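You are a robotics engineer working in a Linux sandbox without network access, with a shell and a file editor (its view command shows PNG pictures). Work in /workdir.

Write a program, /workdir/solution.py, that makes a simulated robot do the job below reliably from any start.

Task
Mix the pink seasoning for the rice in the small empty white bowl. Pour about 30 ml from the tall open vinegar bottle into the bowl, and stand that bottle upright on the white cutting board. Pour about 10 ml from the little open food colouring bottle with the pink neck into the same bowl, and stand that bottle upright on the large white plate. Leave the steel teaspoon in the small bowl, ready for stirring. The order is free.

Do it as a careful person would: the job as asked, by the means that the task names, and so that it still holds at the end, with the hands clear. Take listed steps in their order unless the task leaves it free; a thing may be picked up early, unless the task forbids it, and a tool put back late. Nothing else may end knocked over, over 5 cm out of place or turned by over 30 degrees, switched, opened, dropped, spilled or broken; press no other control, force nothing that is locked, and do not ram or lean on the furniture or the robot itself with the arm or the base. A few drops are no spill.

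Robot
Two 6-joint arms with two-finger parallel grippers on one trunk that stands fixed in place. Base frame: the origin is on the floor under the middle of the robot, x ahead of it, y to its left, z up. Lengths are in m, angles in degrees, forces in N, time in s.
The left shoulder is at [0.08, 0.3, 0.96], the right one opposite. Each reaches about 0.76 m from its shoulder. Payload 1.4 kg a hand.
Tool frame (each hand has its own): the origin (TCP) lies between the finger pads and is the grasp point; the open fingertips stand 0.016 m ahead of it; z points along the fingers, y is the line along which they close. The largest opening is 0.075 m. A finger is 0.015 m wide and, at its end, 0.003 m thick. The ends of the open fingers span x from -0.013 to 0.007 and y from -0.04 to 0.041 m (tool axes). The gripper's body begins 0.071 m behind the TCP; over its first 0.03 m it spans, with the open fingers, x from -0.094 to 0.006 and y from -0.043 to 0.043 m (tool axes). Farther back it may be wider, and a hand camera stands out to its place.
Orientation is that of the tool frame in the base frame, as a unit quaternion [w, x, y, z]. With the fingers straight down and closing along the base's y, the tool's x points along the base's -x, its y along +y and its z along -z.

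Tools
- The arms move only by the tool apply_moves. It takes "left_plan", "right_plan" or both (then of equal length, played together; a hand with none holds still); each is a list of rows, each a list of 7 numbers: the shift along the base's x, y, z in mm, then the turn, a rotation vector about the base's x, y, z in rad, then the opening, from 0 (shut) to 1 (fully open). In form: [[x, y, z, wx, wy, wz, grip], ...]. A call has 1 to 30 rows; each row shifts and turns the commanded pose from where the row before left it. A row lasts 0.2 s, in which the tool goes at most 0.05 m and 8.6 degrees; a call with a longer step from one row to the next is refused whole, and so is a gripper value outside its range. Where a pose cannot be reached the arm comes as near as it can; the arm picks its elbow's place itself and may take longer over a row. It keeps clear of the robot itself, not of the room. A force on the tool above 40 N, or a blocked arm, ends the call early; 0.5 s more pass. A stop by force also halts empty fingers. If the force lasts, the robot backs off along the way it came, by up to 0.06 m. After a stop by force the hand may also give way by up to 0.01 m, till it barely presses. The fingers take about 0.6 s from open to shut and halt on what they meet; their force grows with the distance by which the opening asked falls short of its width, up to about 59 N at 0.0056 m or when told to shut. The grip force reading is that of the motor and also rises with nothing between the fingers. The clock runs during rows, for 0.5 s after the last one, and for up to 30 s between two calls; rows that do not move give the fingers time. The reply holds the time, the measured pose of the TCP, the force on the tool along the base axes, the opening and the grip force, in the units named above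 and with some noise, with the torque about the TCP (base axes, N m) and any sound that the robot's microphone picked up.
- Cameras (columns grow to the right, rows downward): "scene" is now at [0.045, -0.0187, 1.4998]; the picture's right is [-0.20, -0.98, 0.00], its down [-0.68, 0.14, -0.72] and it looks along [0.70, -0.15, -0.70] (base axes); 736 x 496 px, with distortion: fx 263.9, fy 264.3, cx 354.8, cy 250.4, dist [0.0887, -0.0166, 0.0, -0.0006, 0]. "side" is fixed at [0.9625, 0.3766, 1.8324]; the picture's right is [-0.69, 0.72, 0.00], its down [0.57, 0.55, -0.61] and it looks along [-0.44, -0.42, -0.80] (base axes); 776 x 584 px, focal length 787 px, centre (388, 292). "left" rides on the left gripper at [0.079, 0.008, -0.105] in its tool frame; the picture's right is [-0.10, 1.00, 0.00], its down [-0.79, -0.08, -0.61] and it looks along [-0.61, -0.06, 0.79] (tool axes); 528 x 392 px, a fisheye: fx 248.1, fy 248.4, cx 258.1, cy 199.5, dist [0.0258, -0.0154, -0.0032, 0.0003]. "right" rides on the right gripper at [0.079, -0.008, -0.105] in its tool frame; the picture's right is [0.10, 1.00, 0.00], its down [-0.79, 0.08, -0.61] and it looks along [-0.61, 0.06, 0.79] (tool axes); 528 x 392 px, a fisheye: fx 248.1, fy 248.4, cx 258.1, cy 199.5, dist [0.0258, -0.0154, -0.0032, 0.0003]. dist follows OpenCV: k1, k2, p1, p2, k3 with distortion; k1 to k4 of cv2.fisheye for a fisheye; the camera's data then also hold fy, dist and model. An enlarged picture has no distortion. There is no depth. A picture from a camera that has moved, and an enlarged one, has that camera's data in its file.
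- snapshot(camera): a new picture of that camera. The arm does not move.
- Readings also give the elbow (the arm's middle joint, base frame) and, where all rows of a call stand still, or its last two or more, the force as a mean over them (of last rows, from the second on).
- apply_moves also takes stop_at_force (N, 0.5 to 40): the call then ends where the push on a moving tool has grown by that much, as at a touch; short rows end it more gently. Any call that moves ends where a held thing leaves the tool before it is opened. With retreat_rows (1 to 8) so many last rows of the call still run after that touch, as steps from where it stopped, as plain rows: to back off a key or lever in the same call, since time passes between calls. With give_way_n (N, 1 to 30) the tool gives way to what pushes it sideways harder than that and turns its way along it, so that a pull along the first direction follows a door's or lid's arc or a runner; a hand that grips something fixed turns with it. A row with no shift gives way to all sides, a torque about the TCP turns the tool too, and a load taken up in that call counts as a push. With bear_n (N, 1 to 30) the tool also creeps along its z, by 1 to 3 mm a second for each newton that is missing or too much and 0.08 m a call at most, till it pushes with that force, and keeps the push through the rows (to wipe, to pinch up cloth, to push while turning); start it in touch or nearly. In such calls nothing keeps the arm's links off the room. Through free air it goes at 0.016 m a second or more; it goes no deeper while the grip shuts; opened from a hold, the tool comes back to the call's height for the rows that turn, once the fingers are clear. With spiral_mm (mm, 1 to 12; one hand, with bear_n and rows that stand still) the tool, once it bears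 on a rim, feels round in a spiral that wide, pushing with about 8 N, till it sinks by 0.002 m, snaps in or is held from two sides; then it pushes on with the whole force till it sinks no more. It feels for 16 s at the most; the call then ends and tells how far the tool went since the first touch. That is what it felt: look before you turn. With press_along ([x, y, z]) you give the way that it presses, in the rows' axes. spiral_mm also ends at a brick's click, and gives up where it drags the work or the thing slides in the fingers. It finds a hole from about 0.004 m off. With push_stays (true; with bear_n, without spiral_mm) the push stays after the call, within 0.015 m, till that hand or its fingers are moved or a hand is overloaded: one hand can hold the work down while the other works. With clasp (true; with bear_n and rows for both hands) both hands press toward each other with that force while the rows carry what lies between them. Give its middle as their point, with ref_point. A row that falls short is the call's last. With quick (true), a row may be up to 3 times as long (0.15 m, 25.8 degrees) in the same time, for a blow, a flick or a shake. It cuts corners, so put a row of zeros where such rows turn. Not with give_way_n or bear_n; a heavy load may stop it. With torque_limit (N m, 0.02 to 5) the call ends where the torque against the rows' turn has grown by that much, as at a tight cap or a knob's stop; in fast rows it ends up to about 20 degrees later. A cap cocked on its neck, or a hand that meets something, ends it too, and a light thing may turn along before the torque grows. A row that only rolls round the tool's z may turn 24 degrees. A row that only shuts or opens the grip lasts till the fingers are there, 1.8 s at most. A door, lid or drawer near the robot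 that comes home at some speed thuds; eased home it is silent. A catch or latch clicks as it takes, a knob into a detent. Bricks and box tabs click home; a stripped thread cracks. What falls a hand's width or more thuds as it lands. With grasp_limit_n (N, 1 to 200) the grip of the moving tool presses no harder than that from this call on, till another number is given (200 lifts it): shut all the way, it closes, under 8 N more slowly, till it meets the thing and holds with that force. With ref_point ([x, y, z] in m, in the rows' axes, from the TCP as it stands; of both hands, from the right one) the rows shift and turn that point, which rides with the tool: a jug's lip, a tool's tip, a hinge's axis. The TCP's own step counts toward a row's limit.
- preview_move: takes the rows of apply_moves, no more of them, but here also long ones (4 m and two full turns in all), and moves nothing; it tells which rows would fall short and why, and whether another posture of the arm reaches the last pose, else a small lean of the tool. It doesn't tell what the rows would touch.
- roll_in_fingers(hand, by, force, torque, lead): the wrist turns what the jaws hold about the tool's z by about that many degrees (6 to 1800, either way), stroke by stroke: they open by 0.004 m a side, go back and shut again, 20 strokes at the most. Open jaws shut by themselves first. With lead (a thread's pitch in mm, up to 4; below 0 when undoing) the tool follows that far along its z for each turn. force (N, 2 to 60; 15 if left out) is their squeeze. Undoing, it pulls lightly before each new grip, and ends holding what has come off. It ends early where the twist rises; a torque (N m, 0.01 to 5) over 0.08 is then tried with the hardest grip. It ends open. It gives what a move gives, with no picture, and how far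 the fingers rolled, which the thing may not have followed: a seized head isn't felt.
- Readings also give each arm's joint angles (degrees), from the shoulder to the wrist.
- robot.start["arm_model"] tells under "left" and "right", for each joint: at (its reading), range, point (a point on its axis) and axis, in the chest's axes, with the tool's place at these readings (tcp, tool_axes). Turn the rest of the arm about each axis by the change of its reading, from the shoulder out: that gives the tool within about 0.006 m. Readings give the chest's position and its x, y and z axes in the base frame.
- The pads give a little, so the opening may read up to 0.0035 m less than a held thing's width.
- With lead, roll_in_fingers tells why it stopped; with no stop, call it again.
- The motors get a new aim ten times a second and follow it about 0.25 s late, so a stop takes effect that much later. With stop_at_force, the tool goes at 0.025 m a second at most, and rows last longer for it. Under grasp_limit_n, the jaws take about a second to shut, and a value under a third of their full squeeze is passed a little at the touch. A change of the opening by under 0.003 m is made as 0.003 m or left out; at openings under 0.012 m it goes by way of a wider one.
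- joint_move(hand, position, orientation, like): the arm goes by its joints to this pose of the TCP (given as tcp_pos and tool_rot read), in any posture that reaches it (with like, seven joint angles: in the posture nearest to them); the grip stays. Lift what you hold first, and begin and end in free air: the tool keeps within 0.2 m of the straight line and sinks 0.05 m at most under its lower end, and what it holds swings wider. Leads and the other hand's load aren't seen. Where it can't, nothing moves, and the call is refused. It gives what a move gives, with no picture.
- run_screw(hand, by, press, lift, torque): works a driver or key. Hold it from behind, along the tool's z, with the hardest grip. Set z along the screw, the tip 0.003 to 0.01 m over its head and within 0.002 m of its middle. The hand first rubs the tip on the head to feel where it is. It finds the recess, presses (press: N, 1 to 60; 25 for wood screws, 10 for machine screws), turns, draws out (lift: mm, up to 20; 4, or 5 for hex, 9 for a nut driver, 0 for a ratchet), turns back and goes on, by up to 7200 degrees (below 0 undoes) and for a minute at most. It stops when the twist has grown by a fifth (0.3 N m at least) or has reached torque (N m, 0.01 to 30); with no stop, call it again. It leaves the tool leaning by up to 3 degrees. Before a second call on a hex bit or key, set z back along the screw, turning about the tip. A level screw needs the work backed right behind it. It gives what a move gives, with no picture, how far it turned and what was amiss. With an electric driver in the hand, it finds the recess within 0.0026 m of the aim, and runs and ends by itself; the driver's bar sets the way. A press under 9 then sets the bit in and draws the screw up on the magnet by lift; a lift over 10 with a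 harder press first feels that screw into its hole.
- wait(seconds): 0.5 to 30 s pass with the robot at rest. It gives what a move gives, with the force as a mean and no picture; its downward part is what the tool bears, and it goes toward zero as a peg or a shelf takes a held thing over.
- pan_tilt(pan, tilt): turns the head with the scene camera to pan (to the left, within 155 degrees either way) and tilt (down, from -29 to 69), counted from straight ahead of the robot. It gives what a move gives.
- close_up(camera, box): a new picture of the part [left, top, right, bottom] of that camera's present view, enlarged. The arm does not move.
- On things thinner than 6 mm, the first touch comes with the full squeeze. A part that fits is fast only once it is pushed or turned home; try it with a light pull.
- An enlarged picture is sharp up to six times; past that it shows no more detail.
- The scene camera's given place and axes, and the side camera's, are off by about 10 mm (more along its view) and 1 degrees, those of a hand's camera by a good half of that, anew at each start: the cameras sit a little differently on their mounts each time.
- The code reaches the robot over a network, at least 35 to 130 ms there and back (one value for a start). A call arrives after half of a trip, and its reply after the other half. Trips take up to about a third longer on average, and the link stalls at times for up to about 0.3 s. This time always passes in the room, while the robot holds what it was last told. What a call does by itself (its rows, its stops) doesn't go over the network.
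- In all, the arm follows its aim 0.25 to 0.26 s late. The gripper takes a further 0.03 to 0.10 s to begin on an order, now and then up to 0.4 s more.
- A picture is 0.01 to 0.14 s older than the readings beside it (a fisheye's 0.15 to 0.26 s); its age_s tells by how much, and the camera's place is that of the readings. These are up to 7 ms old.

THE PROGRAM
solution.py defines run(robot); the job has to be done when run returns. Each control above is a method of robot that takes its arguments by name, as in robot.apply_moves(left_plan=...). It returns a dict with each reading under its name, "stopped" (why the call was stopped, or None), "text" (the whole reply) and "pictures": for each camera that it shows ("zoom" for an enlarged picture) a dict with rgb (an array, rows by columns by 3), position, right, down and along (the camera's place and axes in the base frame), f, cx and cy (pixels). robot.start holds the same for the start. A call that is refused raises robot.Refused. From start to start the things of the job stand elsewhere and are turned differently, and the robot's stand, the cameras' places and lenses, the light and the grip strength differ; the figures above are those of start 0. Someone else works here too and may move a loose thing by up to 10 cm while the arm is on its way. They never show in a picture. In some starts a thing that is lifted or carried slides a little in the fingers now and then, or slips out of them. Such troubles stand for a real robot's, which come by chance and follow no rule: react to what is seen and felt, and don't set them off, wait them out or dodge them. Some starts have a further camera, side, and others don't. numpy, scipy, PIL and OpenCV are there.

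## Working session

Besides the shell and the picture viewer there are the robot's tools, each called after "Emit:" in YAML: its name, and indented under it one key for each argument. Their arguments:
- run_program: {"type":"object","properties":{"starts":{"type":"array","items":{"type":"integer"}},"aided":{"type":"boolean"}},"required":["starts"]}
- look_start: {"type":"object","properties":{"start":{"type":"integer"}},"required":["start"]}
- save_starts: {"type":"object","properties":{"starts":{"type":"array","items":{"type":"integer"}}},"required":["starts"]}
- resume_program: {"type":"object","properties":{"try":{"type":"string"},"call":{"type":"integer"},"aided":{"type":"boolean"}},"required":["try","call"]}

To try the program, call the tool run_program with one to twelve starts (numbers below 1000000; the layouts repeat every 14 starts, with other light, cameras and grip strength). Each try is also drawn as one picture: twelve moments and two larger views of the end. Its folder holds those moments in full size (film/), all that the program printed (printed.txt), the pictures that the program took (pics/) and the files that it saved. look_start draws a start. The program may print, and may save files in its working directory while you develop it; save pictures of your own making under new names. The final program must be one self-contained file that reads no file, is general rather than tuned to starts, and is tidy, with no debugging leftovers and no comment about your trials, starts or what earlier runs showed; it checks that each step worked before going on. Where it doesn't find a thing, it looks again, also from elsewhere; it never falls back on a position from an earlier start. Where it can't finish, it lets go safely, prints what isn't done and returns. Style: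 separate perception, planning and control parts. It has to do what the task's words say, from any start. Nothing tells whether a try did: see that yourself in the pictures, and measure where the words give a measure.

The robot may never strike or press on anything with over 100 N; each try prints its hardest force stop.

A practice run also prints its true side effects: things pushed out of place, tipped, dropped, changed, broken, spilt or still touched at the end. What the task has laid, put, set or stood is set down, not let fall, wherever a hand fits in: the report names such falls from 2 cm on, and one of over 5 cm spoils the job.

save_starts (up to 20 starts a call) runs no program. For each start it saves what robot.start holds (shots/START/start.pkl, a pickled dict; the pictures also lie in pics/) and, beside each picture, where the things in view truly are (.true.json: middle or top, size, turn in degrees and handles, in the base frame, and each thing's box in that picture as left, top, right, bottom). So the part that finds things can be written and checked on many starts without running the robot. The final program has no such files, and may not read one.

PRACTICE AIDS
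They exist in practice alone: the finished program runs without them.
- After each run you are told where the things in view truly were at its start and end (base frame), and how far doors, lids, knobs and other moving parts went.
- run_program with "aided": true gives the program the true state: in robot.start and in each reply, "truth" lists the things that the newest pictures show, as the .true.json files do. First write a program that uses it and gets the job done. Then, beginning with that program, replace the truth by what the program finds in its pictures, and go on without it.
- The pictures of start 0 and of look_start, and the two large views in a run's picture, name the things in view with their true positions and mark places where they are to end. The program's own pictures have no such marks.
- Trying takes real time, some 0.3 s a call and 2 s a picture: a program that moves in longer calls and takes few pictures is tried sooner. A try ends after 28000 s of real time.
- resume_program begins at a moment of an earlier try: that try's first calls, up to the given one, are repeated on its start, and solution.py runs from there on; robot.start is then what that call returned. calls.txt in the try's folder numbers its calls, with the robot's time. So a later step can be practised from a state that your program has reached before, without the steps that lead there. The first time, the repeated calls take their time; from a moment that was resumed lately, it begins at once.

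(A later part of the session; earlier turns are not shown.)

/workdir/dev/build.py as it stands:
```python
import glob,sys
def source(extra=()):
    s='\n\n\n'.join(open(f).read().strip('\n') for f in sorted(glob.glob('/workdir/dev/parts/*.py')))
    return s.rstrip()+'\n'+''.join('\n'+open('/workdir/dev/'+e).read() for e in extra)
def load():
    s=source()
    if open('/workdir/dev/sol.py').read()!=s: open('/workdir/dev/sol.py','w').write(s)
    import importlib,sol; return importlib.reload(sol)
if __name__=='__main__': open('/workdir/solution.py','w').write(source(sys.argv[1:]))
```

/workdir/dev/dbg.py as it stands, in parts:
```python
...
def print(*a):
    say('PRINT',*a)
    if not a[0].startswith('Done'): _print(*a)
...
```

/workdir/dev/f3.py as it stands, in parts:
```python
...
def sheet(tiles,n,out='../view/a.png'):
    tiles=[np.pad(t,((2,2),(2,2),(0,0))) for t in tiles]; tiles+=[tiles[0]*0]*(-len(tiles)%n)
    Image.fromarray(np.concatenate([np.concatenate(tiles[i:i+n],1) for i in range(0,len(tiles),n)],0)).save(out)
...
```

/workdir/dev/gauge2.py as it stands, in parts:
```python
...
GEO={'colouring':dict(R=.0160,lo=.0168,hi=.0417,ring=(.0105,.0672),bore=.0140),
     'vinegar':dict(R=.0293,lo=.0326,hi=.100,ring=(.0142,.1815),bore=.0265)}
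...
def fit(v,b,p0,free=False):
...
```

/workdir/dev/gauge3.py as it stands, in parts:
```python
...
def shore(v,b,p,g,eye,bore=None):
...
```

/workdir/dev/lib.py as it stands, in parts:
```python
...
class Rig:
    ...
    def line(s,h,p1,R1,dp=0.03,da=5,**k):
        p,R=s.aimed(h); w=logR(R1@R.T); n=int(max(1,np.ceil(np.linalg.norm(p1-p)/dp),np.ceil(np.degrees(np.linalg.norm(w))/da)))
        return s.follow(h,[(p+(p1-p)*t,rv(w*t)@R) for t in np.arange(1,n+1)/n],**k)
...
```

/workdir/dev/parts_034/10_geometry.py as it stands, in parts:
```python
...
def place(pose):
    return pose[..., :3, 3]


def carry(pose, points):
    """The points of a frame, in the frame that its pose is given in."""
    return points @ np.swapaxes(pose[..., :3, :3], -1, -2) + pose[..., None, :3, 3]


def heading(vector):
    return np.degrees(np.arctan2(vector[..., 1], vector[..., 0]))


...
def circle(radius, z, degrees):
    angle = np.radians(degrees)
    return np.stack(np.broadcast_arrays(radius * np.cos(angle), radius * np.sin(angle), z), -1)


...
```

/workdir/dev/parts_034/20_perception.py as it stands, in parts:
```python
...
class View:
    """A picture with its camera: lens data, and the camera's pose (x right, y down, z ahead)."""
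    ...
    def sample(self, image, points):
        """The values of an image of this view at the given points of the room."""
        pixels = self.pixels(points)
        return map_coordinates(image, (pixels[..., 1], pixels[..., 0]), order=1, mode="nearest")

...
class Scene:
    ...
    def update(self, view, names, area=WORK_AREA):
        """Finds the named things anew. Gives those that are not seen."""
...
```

```bash
cd /workdir/dev; python3 build.py; cmp ../solution.py final_033.py && echo plain; for s in 207 208 210; do echo == $s; grep -v "refit_outline\|find_bottle\|agree\|trim" ../runs/038_start$s/dbg.txt | tail -32 | cut -c1-190; done
```

```text
plain
== 207
785 [530 p208] find_spoon 0.64 [0.384 0.02  0.9  ] -72 ([0.39, 0.041, 0.907], 0)
785 [530 p208] update unseen [] boa[0.763 0.058] pla[0.515 0.302] bow[0.526 0.04 ] vin[ 0.579 -0.32 ] col[0.525 0.307] pin[0.593 0.409] yel[ 0.495 -0.327] spo[0.362 0.087]
785 [534 p212] pool_volume 9.879470726630581
785 [534 p212] plan_errand left 2.48 True [-0.003  0.     0.044]
818 [555 p217] pick w [0.031, 0.0301]
818 [555 p217] pour 1.99 toward 75.0 twist -40 above 0.046 aside [0. 0. 0.]
825 [558 p219] pool_volume 10.000682543796048
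837 [564 p221] pool_volume 10.027948434541809
837 [564 p221] advance 10.0 next 82.96
851 [573 p224] lower_to_touch True [ 9.  2. -1.]
857 [577 p225] put w [0.0589, 0.0301]
860 [580 p227] find_spoon 0.64 [0.384 0.02  0.9  ] -72 ([0.39, 0.041, 0.907], 0)
860 [580 p227] update unseen [] boa[0.763 0.058] pla[0.515 0.302] bow[0.526 0.04 ] vin[ 0.579 -0.32 ] col[0.526 0.301] pin[0.593 0.411] yel[ 0.495 -0.325] spo[0.362 0.087]
860 [584 p231] pool_volume 9.84724983045767
860 [584 p231] plan_errand left 2.51 True [-0.003  0.     0.044]
894 [605 p236] pick w [0.0307, 0.0301]
894 [605 p236] pour 2.36 toward 82.5 twist -30 above 0.046 aside [-0.015  0.     0.   ]
901 [608 p238] pool_volume 10.00828490268094
913 [614 p240] pool_volume 10.097513662997338
913 [614 p240] advance 10.1 next 82.95
926 [622 p243] lower_to_touch True [ 7.  2. -0.]
932 [626 p244] put w [0.0586, 0.0301]
935 [629 p246] find_spoon 0.63 [0.384 0.02  0.9  ] -72 ([0.39, 0.041, 0.907], 0)
935 [629 p246] update unseen [] boa[0.763 0.058] pla[0.515 0.302] bow[0.526 0.04 ] vin[ 0.579 -0.32 ] col[0.523 0.306] pin[0.593 0.411] yel[ 0.495 -0.325] spo[0.362 0.087]
935 [633 p250] pool_volume 9.928997745769022
935 [633 p250] plan_errand left 2.44 True [-0.003  0.     0.044]
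968 [654 p255] pick w [0.0307, 0.0301]
968 [654 p255] pour 2.11 toward 75.0 twist -40 above 0.046 aside [0. 0. 0.]
975 [657 p257] pool_volume 10.05801715316244
993 [667 p260] lower_to_touch True [ 6.  1. -1.]
998 [671 p261] put w [0.0586, 0.0301]
998 PRINT GiveUp('serve did not work')
== 208
777 [537 p206] lower_to_touch True [ 6. -2.  0.]
782 [541 p207] put w [0.0583, 0.0302]
786 [544 p209] find_spoon 0.59 [ 0.393 -0.115  0.9  ] -90 ([0.409, -0.114, 0.907], 0)
786 [544 p209] update unseen [] boa[ 0.777 -0.021] pla[0.466 0.228] bow[ 0.573 -0.03 ] vin[ 0.532 -0.148] col[0.474 0.228] pin[0.617 0.321] yel[ 0.527 -0.399] spo[ 0.393 -0.045]
786 [548 p213] pool_volume 10.118901442938165
786 [548 p213] plan_errand left 4.13 True [-0.004  0.     0.051]
822 [572 p218] pick w [0.031, 0.0302]
822 [572 p218] pour 4.37 toward -135.0 twist 50 above 0.03 aside [-0.015  0.03   0.02 ]
829 [575 p220] pool_volume 10.134346953653397
840 [581 p222] pool_volume 10.384072543520656
840 [581 p222] advance 10.4 next 82.96
853 [589 p225] lower_to_touch True [ 7. -1. -1.]
858 [593 p226] put w [0.0589, 0.0302]
862 [596 p228] find_spoon 0.59 [ 0.393 -0.115  0.9  ] -90 ([0.409, -0.114, 0.907], 0)
862 [596 p228] update unseen [] boa[ 0.777 -0.021] pla[0.466 0.228] bow[ 0.573 -0.03 ] vin[ 0.532 -0.148] col[0.473 0.225] pin[0.617 0.321] yel[ 0.527 -0.399] spo[ 0.393 -0.045]
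862 [600 p232] pool_volume 10.135509048607657
862 [600 p232] plan_errand left 4.18 True [-0.004  0.     0.051]
894 [622 p237] pick w [0.0304, 0.0302]
894 [622 p237] pour 4.23 toward -135.0 twist 50 above 0.038 aside [0.   0.03 0.  ]
903 [626 p239] pool_volume 10.410169540919767
921 [637 p242] lower_to_touch True [ 5. -1. -0.]
926 [641 p243] put w [0.0583, 0.0302]
930 [644 p245] find_spoon 0.58 [ 0.393 -0.115  0.9  ] -90 ([0.409, -0.114, 0.907], 0)
930 [644 p245] update unseen [] boa[ 0.777 -0.021] pla[0.466 0.228] bow[ 0.573 -0.03 ] vin[ 0.532 -0.148] col[0.472 0.229] pin[0.617 0.321] yel[ 0.527 -0.399] spo[ 0.393 -0.045]
930 [648 p249] pool_volume 10.194693989220054
930 [648 p249] plan_errand left 4.11 True [-0.004  0.     0.051]
963 [670 p254] pick w [0.0302, 0.0302]
963 [670 p254] pour 4.40 toward -135.0 twist 50 above 0.03 aside [0.   0.03 0.  ]
970 [673 p256] pool_volume 10.320410286556083
987 [683 p259] lower_to_touch True [ 7. -0. -1.]
992 [687 p260] put w [0.0581, 0.0302]
992 PRINT GiveUp('serve did not work')
== 210
662 [457 p168] pour 2.43 toward 75.0 twist -40 above 0.038 aside [0.   0.03 0.  ]
668 [460 p170] pool_volume 9.32057287546054
686 [471 p173] lower_to_touch True [ 6. -1. -1.]
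691 [475 p174] put w [0.0586, 0.0304]
695 [478 p176] find_spoon 0.60 [ 0.461 -0.217  0.9  ] 18 ([0.452, -0.214, 0.907], 0)
695 [478 p176] update unseen [] boa[ 0.825 -0.021] pla[0.577 0.222] bow[ 0.509 -0.044] vin[ 0.638 -0.234] col[0.584 0.221] pin[0.653 0.331] yel[ 0.553 -0.403] spo[ 0.394 -0.239]
695 [482 p180] pool_volume 9.137504335149805
695 [482 p180] plan_errand left 2.89 True [-0.003  0.     0.046]
728 [503 p185] pick w [0.0307, 0.0304]
728 [503 p185] pour 2.46 toward 75.0 twist -40 above 0.038 aside [0.015 0.03  0.   ]
734 [506 p187] pool_volume 9.380088505412886
752 [517 p190] lower_to_touch True [ 5.  1. -0.]
757 [521 p191] put w [0.0586, 0.0304]
761 [524 p193] find_spoon 0.61 [ 0.462 -0.214  0.9  ] 24 ([0.452, -0.214, 0.907], 0)
761 [524 p193] update unseen [] boa[ 0.825 -0.021] pla[0.577 0.222] bow[ 0.509 -0.044] vin[ 0.638 -0.234] col[0.584 0.222] pin[0.653 0.331] yel[ 0.553 -0.403] spo[ 0.398 -0.242]
761 [528 p197] pool_volume 9.056425032435842
761 [528 p197] plan_errand left 2.89 True [-0.003  0.     0.046]
794 [549 p202] pick w [0.0304, 0.0304]
794 [549 p202] pour 2.47 toward -142.5 twist 40 above 0.038 aside [0.    0.045 0.   ]
802 [553 p204] pool_volume 9.33532456541577
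821 [564 p207] lower_to_touch True [ 7. -2. -0.]
826 [568 p208] put w [0.0583, 0.0304]
830 [571 p210] find_spoon 0.61 [ 0.461 -0.217  0.9  ] 18 ([0.452, -0.214, 0.907], 0)
830 [571 p210] update unseen [] boa[ 0.825 -0.021] pla[0.577 0.222] bow[ 0.509 -0.044] vin[ 0.638 -0.234] col[0.586 0.216] pin[0.653 0.331] yel[ 0.553 -0.403] spo[ 0.394 -0.239]
830 [575 p214] pool_volume 9.178068099112501
830 [575 p214] plan_errand left 2.95 True [-0.003  0.     0.046]
865 [597 p219] pick w [0.0307, 0.0304]
865 [597 p219] pour 2.09 toward 67.5 twist -40 above 0.038 aside [0.015 0.03  0.   ]
872 [600 p221] pool_volume 9.492323436451285
889 [611 p224] lower_to_touch True [ 6.  0. -1.]
895 [615 p225] put w [0.0589, 0.0304]
895 PRINT GiveUp('serve did not work')
```

```bash
cd /workdir/dev; python3 gauge3.py colouring 038 | cut -c1-330; python3 gauge3.py vinegar 038 | sed 's/\[0.0: [^]]*> -\?0\.[0-9]\] //2g' | cut -c1-400
```

```text
038_start200 [0.0: h 38.0 n36 d1.9 > 0.0] [4.4: h 29.5 n40 d1.9 > 5.3] [9.2: h 23.6 n49 d1.7 > 8.9] [9.2: h 23.6 n51 d1.8 > 8.9] [9.8: h 22.1 n47 d1.8 > 9.8] [9.7: h 22.1 n46 d1.8 > 9.8] [9.7: h 22.0 n44 d1.8 > 9.8] [9.7: h 22.1 n48 d1.8 > 9.8] [9.7: h 22.1 n47 d1.8 > 9.8] [9.7: h 22.1 n45 d1.8 > 9.8] [9.7: h 22.1 n46 d1.8 > 9.8
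038_start201 [0.0: h 37.7 n60 d2.0 > 0.0] [8.9: h 26.5 n49 d1.7 > 6.9] [8.7: h 26.5 n49 d1.7 > 6.9] [9.0: h 25.5 n50 d1.8 > 7.5] [9.1: h 25.5 n50 d1.8 > 7.5] [9.2: h 25.5 n49 d1.7 > 7.5] [9.1: h 25.5 n51 d1.7 > 7.5] [9.1: h 25.5 n51 d1.7 > 7.5] [9.1: h 25.5 n51 d1.7 > 7.5] [9.1: h 25.5 n51 d1.7 > 7.5] [9.1: h 25.5 n50 d1.7 > 7.5
038_start202 [0.0: h 37.6 n61 d2.4 > 0.0] [9.2: h 26.3 n48 d0.9 > 7.0] [9.1: h 26.3 n47 d0.9 > 7.0] [9.5: h 26.0 n46 d0.4 > 7.2] [9.5: h 25.9 n46 d0.6 > 7.2] [9.5: h 25.9 n46 d0.7 > 7.2] [9.6: h 26.0 n46 d0.5 > 7.2] [9.6: h 26.0 n46 d0.5 > 7.2] [9.5: h 26.0 n46 d0.5 > 7.1] [9.5: h 26.0 n47 d0.5 > 7.2] [9.5: h 25.9 n47 d0.8 > 7.2
038_start203 [0.0: h 37.2 n60 d1.2 > 0.0] [9.3: h 25.0 n49 d0.9 > 7.5] [9.3: h 25.0 n49 d0.9 > 7.5] [9.4: h 24.8 n47 d1.2 > 7.6] [9.6: h 24.3 n50 d0.9 > 8.0] [9.5: h 24.1 n49 d1.2 > 8.1] [9.7: h 24.3 n52 d0.8 > 8.0] [9.6: h 24.3 n51 d0.8 > 8.0] [9.6: h 24.3 n51 d0.8 > 8.0] [9.6: h 24.3 n51 d0.8 > 8.0] [9.6: h 24.3 n50 d0.8 > 8.0
038_start204 [0.0: h 37.5 n61 d2.8 > 0.0] [9.3: h 24.6 n49 d2.7 > 7.9] [9.2: h 24.6 n50 d2.7 > 7.9] [9.5: h 24.1 n47 d2.8 > 8.2] [9.5: h 24.1 n45 d2.8 > 8.2] [9.5: h 24.2 n49 d2.6 > 8.2] [9.9: h 22.3 n43 d2.7 > 9.3] [9.6: h 22.4 n41 d2.8 > 9.3] [9.6: h 22.4 n41 d2.8 > 9.3] [9.6: h 22.3 n43 d2.7 > 9.3] [9.6: h 22.4 n43 d2.7 > 9.3
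038_start205 [0.0: h 38.2 n30 d-0.1 > 0.0] [9.4: h 23.5 n50 d-0.9 > 9.0] [9.4: h 23.5 n50 d-0.9 > 9.0] [10.0: h 21.7 n46 d-0.8 > 10.2] [9.9: h 21.7 n46 d-0.8 > 10.1] [9.9: h 21.7 n49 d-0.8 > 10.2] [9.9: h 21.7 n49 d-0.8 > 10.2] [9.9: h 21.7 n49 d-0.8 > 10.2] [9.9: h 21.7 n49 d-0.8 > 10.2] [9.9: h 21.7 n49 d-0.8 > 10.2] [9.9: h 2
038_start206 [0.0: h 37.5 n40 d4.4 > 0.0] [0.0: h 36.0 n30 d4.2 > 0.9] [8.9: h 28.3 n43 d1.0 > 5.7] [8.9: h 28.3 n42 d1.0 > 5.7] [9.5: h 25.3 n46 d1.1 > 7.5] [9.8: h 25.3 n46 d1.1 > 7.5] [9.8: h 25.3 n45 d1.1 > 7.5] [9.8: h 25.3 n45 d1.1 > 7.5] [9.8: h 25.3 n45 d1.1 > 7.5] [9.8: h 25.3 n45 d1.1 > 7.5] [9.8: h 25.3 n45 d1.1 > 7.5
038_start207 [0.0: h 37.9 n35 d2.3 > 0.0] [9.9: h 21.8 n43 d2.2 > 10.0] [9.7: h 21.8 n43 d2.2 > 10.0] [10.0: h 21.2 n42 d2.2 > 10.3] [10.1: h 21.3 n39 d2.2 > 10.2] [10.2: h 21.3 n41 d2.1 > 10.3] [10.1: h 21.2 n43 d2.2 > 10.3] [10.1: h 21.3 n41 d2.2 > 10.2] [10.1: h 21.3 n43 d2.1 > 10.2] [10.0: h 21.3 n42 d2.2 > 10.2] [10.0: h 21
038_start208 [0.0: h 37.9 n32 d1.4 > 0.0] [10.3: h 21.3 n51 d1.3 > 10.2] [9.9: h 21.3 n49 d1.3 > 10.2] [10.2: h 21.3 n46 d1.4 > 10.2] [10.3: h 21.3 n48 d1.2 > 10.2] [10.4: h 21.3 n45 d1.2 > 10.2] [10.4: h 21.3 n47 d1.2 > 10.2] [10.3: h 21.3 n48 d1.3 > 10.2] [10.3: h 21.3 n48 d1.2 > 10.2] [10.2: h 21.3 n48 d1.3 > 10.2] [10.4: h 2
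038_start209 [0.0: h 37.6 n61 d3.8 > 0.0] [9.9: h 22.4 n48 d3.2 > 9.3] [9.9: h 22.4 n48 d3.2 > 9.3] [10.4: h 21.2 n42 d3.3 > 10.1] [10.4: h 21.1 n42 d3.3 > 10.1] [10.4: h 21.2 n44 d3.3 > 10.1] [10.4: h 21.2 n44 d3.3 > 10.1] [10.4: h 21.2 n44 d3.3 > 10.1] [10.4: h 21.2 n43 d3.3 > 10.1] [10.4: h 21.2 n43 d3.3 > 10.1] [10.4: h 21.2
038_start210 [0.0: h 37.5 n61 d2.7 > 0.0] [9.4: h 24.5 n48 d2.7 > 8.0] [9.4: h 24.5 n45 d2.7 > 8.0] [9.5: h 24.5 n47 d2.6 > 8.0] [9.4: h 24.4 n44 d2.7 > 8.0] [9.4: h 24.4 n48 d2.6 > 8.0] [9.5: h 24.5 n46 d2.7 > 8.0] [9.5: h 24.5 n46 d2.7 > 8.0] [9.3: h 24.6 n48 d2.7 > 8.0] [9.3: h 24.6 n46 d2.7 > 7.9] [9.4: h 24.5 n47 d2.7 > 8.0
038_start211 [0.0: h 37.7 n31 d1.5 > 0.0] [9.1: h 25.7 n39 d1.8 > 7.4] [9.0: h 25.7 n39 d1.8 > 7.4] [9.6: h 23.9 n40 d1.8 > 8.4] [9.6: h 24.0 n40 d1.8 > 8.4] [9.6: h 24.0 n39 d1.8 > 8.4] [9.6: h 23.9 n40 d1.8 > 8.4] [9.6: h 23.9 n40 d1.8 > 8.4] [9.6: h 24.0 n39 d1.8 > 8.4] [9.6: h 24.0 n40 d1.8 > 8.4]
038_start200 [0.0: h 70.4 n31 d0.5 > 0.0] [26.5: h 59.7 n57 d0.6 > 23.6] [25.6: h 59.6 n57 d0.6 > 23.8] [35.1: h 56.7 n53 d0.6 > 30.2] [35.5: h 56.7 n53 d0.6 > 30.2] [43.4: h 53.9 n51 d0.6 > 36.4]
038_start201 [0.0: h 72.0 n61 d1.8 > 0.0] [27.0: h 58.0 n22 d1.7 > 30.9] [27.0: h 58.0 n22 d1.7 > 30.9] [27.7: h 57.9 n22 d1.8 > 31.1] [30.0: h 56.7 n20 d1.8 > 33.8] [30.1: h 56.7 n20 d1.8 > 33.8] [30.3: h 56.8 n20 d1.8 > 33.5] [37.4: h nan n0 d1.8 > nan]
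038_start202 [0.0: h 87.0 n61 d0.1 > 0.0] [23.8: h 75.2 n57 d0.1 > 26.0] [23.7: h 75.2 n57 d0.2 > 26.0] [29.2: h 73.2 n54 d0.1 > 30.4] [30.0: h 73.1 n54 d0.1 > 30.7] [36.8: h 70.8 n49 d0.1 > 35.7]
038_start203 [0.0: h 70.4 n34 d-0.2 > 0.0] [26.8: h 58.4 n54 d-0.3 > 26.5] [26.5: h 58.4 n54 d-0.3 > 26.5] [31.8: h 57.0 n52 d-0.4 > 29.6] [32.0: h 57.0 n52 d-0.4 > 29.6] [37.3: h 55.1 n49 d-0.3 > 33.8]
038_start204 [0.0: h 82.6 n61 d1.5 > 0.0] [24.9: h 69.2 n51 d1.5 > 29.6] [25.1: h 69.3 n51 d1.5 > 29.3] [30.3: h 67.8 n47 d1.5 > 32.7] [30.6: h 67.8 n47 d1.5 > 32.7] [36.8: h 66.0 n43 d1.5 > 36.6]
038_start205 [0.0: h 67.2 n52 d-2.1 > 0.0] [22.6: h 55.6 n24 d-2.0 > 25.6] [22.6: h 55.6 n24 d-2.0 > 25.7] [25.9: h 54.5 n20 d-2.0 > 28.1] [25.7: h 54.3 n20 d-2.1 > 28.6] [25.9: h 54.3 n20 d-2.1 > 28.6] [30.4: h nan n0 d-2.0 > nan]
038_start206 [0.0: h 81.8 n61 d3.6 > 0.0] [24.1: h 70.3 n61 d3.1 > 25.4] [23.9: h 70.2 n61 d3.1 > 25.6] [31.1: h 68.0 n61 d3.2 > 30.4] [31.3: h 68.0 n61 d3.2 > 30.4] [36.0: h 66.9 n57 d3.2 > 32.9]
038_start207 [0.0: h 72.6 n50 d2.4 > 0.0] [0.0: h 72.6 n50 d2.4 > -0.1]
038_start208 [0.0: h 88.2 n61 d0.1 > 0.0] [0.0: h 88.2 n61 d0.1 > 0.0]
038_start209 [0.0: h 86.4 n61 d2.6 > 0.0] [23.0: h 74.9 n61 d2.2 > 25.4] [23.4: h 74.9 n61 d2.2 > 25.4] [26.5: h 73.9 n61 d2.1 > 27.6] [26.8: h 74.0 n61 d2.2 > 27.4] [27.2: h 73.9 n61 d2.2 > 27.6] [34.3: h 71.8 n61 d2.2 > 32.2]
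038_start210 [0.0: h 85.8 n61 d1.3 > 0.0] [0.0: h 85.8 n61 d1.3 > -0.1]
038_start211 [0.0: h 66.6 n45 d-0.3 > 0.0] [25.9: h 54.5 n36 d0.1 > 26.8] [26.4: h 54.5 n36 d0.1 > 26.8] [29.6: h 53.5 n33 d0.1 > 29.0] [30.1: h 53.6 n33 d0.1 > 28.8] [36.7: h 50.7 n28 d0.1 > 35.2]
```

```bash
cd /workdir/dev; cat > g4.py <<'E'
from gauge3 import *
B=sys.argv[1]; b=BB[B]; rows=[]; T=[]
for d in sorted(glob.glob('/workdir/runs/03[78]*')):
    L=pickle.load(open(d+'/lev.pkl','rb')); e=[e for e in L if e['B']==B][0]; v=View(pic(e)); p,x,g,eye=fit(v,b,e['pose']); phi,hs=shore(v,b,p,g,eye); h=np.nanmedian(hs[abs(phi)<62])
    if not np.isfinite(h) or (B=='colouring' and h<.03): continue
    # fronto-parallel cut through the axis
    eyep=carry(inv(p),place(v.pose)[None])[0]; a=np.radians(heading(eyep)); side=np.array([-np.sin(a),np.cos(a),0])
    s=np.arange(-g['R']*1.15,g['R']*1.15,g['R']/150); z=np.arange(g['hi']*1.15,-g['R']*1.5,-g['R']/150)
    P=s[None,:,None]*side+z[:,None,None]*np.array([0,0,1.]); u=np.stack([v.sample(v.rgb[...,c],carry(p,P)) for c in range(3)],-1)
    u=np.ascontiguousarray(u.astype(np.uint8))
    for r_,col in ((g['bore'],(0,255,0)),(g['R'],(0,0,255))):
        for sg in (-1,1): u[::12,np.abs(s-sg*r_).argmin()]=col
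    for zz in (0,.005,h): u[np.abs(z-zz).argmin(),::6]=(255,0,0)
    T.append(u)
    if B=='colouring':
        k=np.abs(z-(h-.001)).argmin(); line=np.median(np.stack([v.sample(v.rgb[...,1],carry(p,P[k+j])) for j in range(-6,7)]),0); dk=line<(np.percentile(line,30)+np.median(line[abs(abs(s)-.0148)<.0003]))/2
        dk&=abs(s)<.0152; rows.append((s[dk].min()*1e3,s[dk].max()*1e3))
if rows: rows=np.array(rows); print(((rows[:,1]-rows[:,0])/2).round(2), np.median((rows[:,1]-rows[:,0])/2))
sheet([T[i] for i in (0,3,6,12)],4)
E
python3 g4.py colouring
```

```text
[14.03 12.32 14.29 14.29 14.29 14.51 13.76 12.64 12.59 13.55 14.13 11.79 14.56 14.35 14.08 14.19 12.27 14.03 12.8  11.84 14.35 14.19 11.89] 14.026666666666857
```

View /workdir/view/a.png

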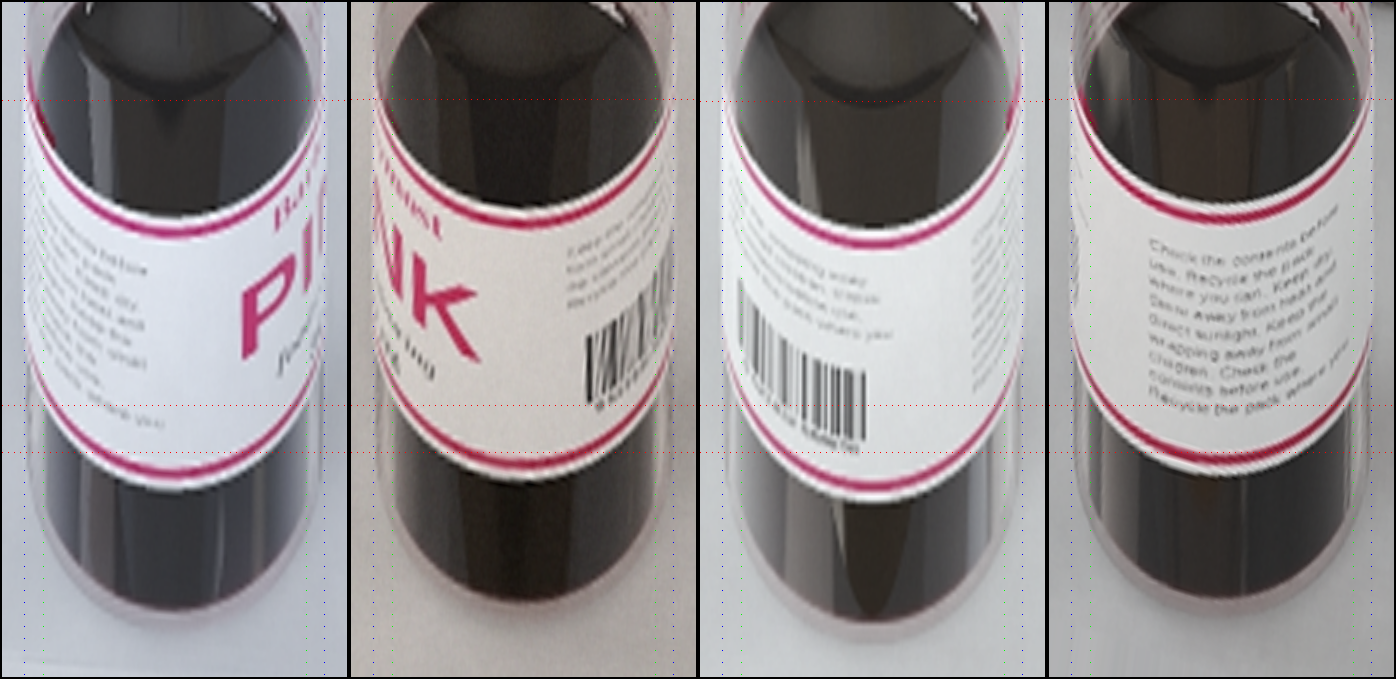

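```bash
cd /workdir/dev; cat > g5.py <<'E'
from gauge3 import *
B=sys.argv[1]; b=BB[B]; T=[]; acc=[]
if B=='vinegar': GEO[B].update(R=.0290,lo=.0320,ring=(.0138,.1817))
for d in sorted(glob.glob('/workdir/runs/03[78]*')):
    L=pickle.load(open(d+'/lev.pkl','rb')); e=[e for e in L if e['B']==B][0]; v=View(pic(e)); p,x,g,eye=fit(v,b,e['pose']); phi,hs=shore(v,b,p,g,eye); h=np.nanmedian(hs[abs(phi)<62])
    if not np.isfinite(h) or (B=='colouring' and h<.03): continue
    eyep=carry(inv(p),place(v.pose)[None])[0]; a=np.radians(heading(eyep)); side=np.array([-np.sin(a),np.cos(a),0]); fw=-np.array([np.cos(a),np.sin(a),0])
    s=np.arange(-g['R']*1.12,g['R']*1.12,g['R']/290); f=np.arange(g['R']*1.12,-g['R']*.6,-g['R']/290)
    P=s[None,:,None]*side+f[:,None,None]*fw+[0,0,h]; u=np.stack([v.sample(v.rgb[...,c],carry(p,P)) for c in range(3)],-1); 
    if B=='colouring' and h<.0385 or B=='vinegar' and h>.083: acc.append(u)
U=np.median(acc,0); print(len(acc)); U=255*(U/U.max())**(.7 if B=='colouring' else 2)
for u in (U,acc[0],acc[3],acc[5]):
    u=np.ascontiguousarray(u.astype(np.uint8)); c=(np.abs(s).argmin(),np.abs(f).argmin())
    for r_,col in ((g['bore'],(0,255,0)),(g['bore']+.001,(255,255,0)),(g['R'],(0,0,255))):
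        for a in np.radians(np.arange(-120,121,4)): cv2.circle(u,(int(round(c[0]+r_/g['R']*290*np.sin(a))),int(round(c[1]-r_/g['R']*290*np.cos(a)))),0,col,-1)
    T.append(u)
sheet(T,2)
k=np.abs(f).argmin(); line=np.median(acc,0)[k-25:k-5].mean(0); 
for sg in (-1,1): print([(round(r_*1e3,2),*line[np.abs(s-sg*r_).argmin()].astype(int)[1:].tolist()) for r_ in g['bore']+np.arange(-.001,.0026,.0002)])
E
python3 g5.py colouring
```

```text
21
[(np.float64(13.0), 89, 96), (np.float64(13.2), 91, 97), (np.float64(13.4), 93, 94), (np.float64(13.6), 99, 99), (np.float64(13.8), 103, 104), (np.float64(14.0), 110, 112), (np.float64(14.2), 117, 120), (np.float64(14.4), 120, 126), (np.float64(14.6), 136, 139), (np.float64(14.8), 144, 150), (np.float64(15.0), 149, 157), (np.float64(15.2), 156, 166), (np.float64(15.4), 157, 161), (np.float64(15.6), 173, 174), (np.float64(15.8), 195, 201), (np.float64(16.0), 208, 211), (np.float64(16.2), 206, 208), (np.float64(16.4), 198, 200)]
[(np.float64(13.0), 86, 90), (np.float64(13.2), 92, 96), (np.float64(13.4), 97, 99), (np.float64(13.6), 100, 102), (np.float64(13.8), 105, 107), (np.float64(14.0), 111, 111), (np.float64(14.2), 114, 115), (np.float64(14.4), 122, 125), (np.float64(14.6), 135, 136), (np.float64(14.8), 158, 161), (np.float64(15.0), 169, 173), (np.float64(15.2), 174, 176), (np.float64(15.4), 181, 181), (np.float64(15.6), 182, 184), (np.float64(15.8), 188, 190), (np.float64(16.0), 196, 199), (np.float64(16.2), 193, 194), (np.float64(16.4), 187, 187)]
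```

View /workdir/view/a.png

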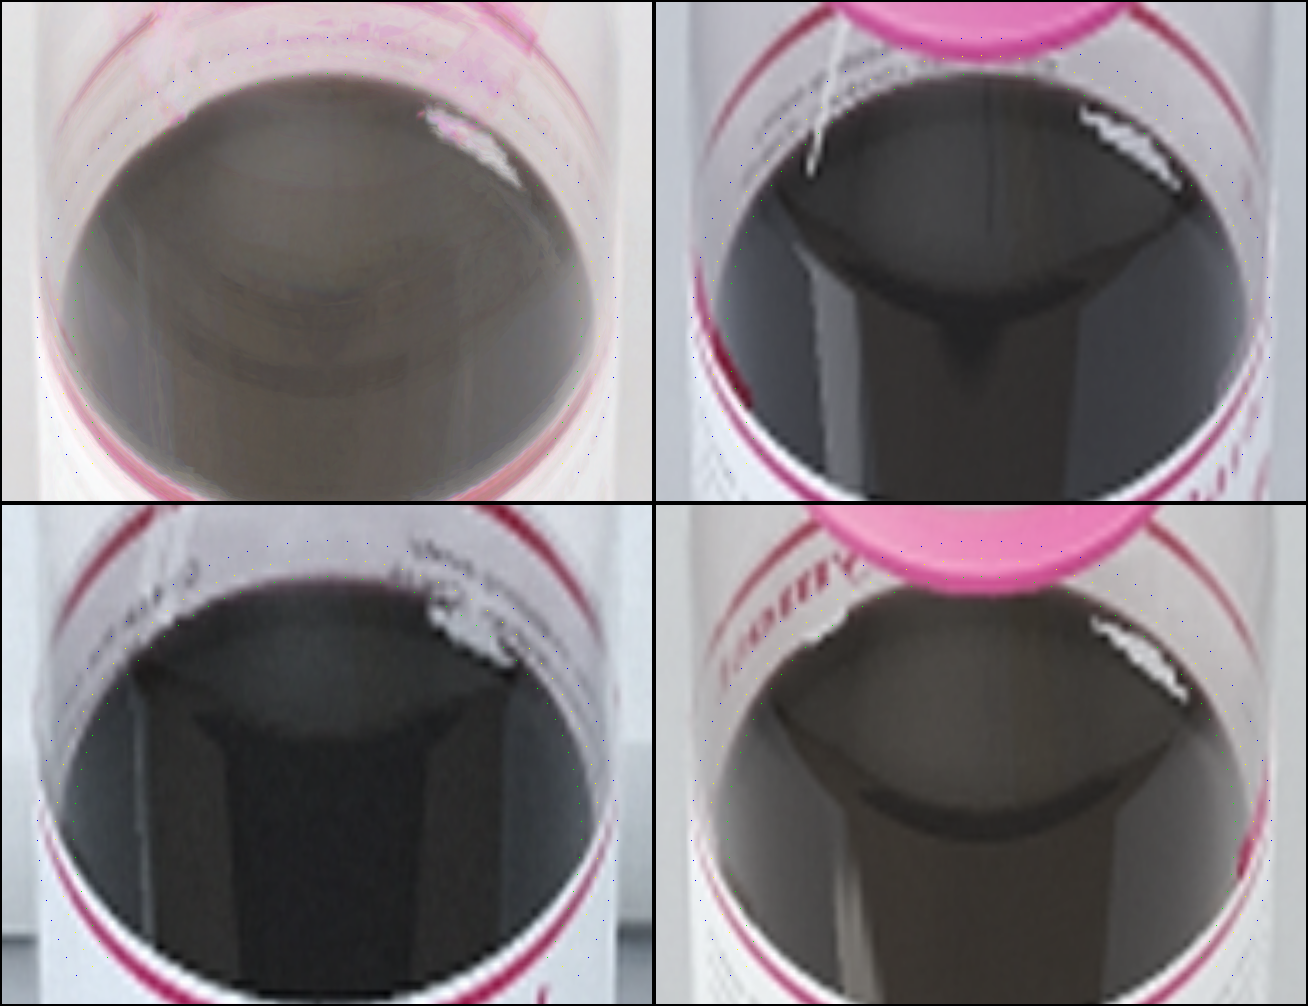

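```bash
cd /workdir/dev; python3 g5.py vinegar | sed 's/np.float64//g'
```

```text
8
[((25.5), 224, 210), ((25.7), 225, 211), ((25.9), 223, 210), ((26.1), 222, 209), ((26.3), 222, 209), ((26.5), 219, 206), ((26.7), 217, 205), ((26.9), 217, 204), ((27.1), 216, 204), ((27.3), 217, 205), ((27.5), 220, 207), ((27.7), 223, 212), ((27.9), 225, 216), ((28.1), 229, 219), ((28.3), 231, 221), ((28.5), 230, 221), ((28.7), 231, 222), ((28.9), 233, 224)]
[((25.5), 211, 195), ((25.7), 211, 195), ((25.9), 210, 194), ((26.1), 207, 191), ((26.3), 204, 188), ((26.5), 201, 186), ((26.7), 200, 185), ((26.9), 201, 185), ((27.1), 200, 185), ((27.3), 202, 189), ((27.5), 207, 194), ((27.7), 209, 197), ((27.9), 210, 199), ((28.1), 214, 202), ((28.3), 214, 203), ((28.5), 215, 204), ((28.7), 217, 207), ((28.9), 219, 210)]
```

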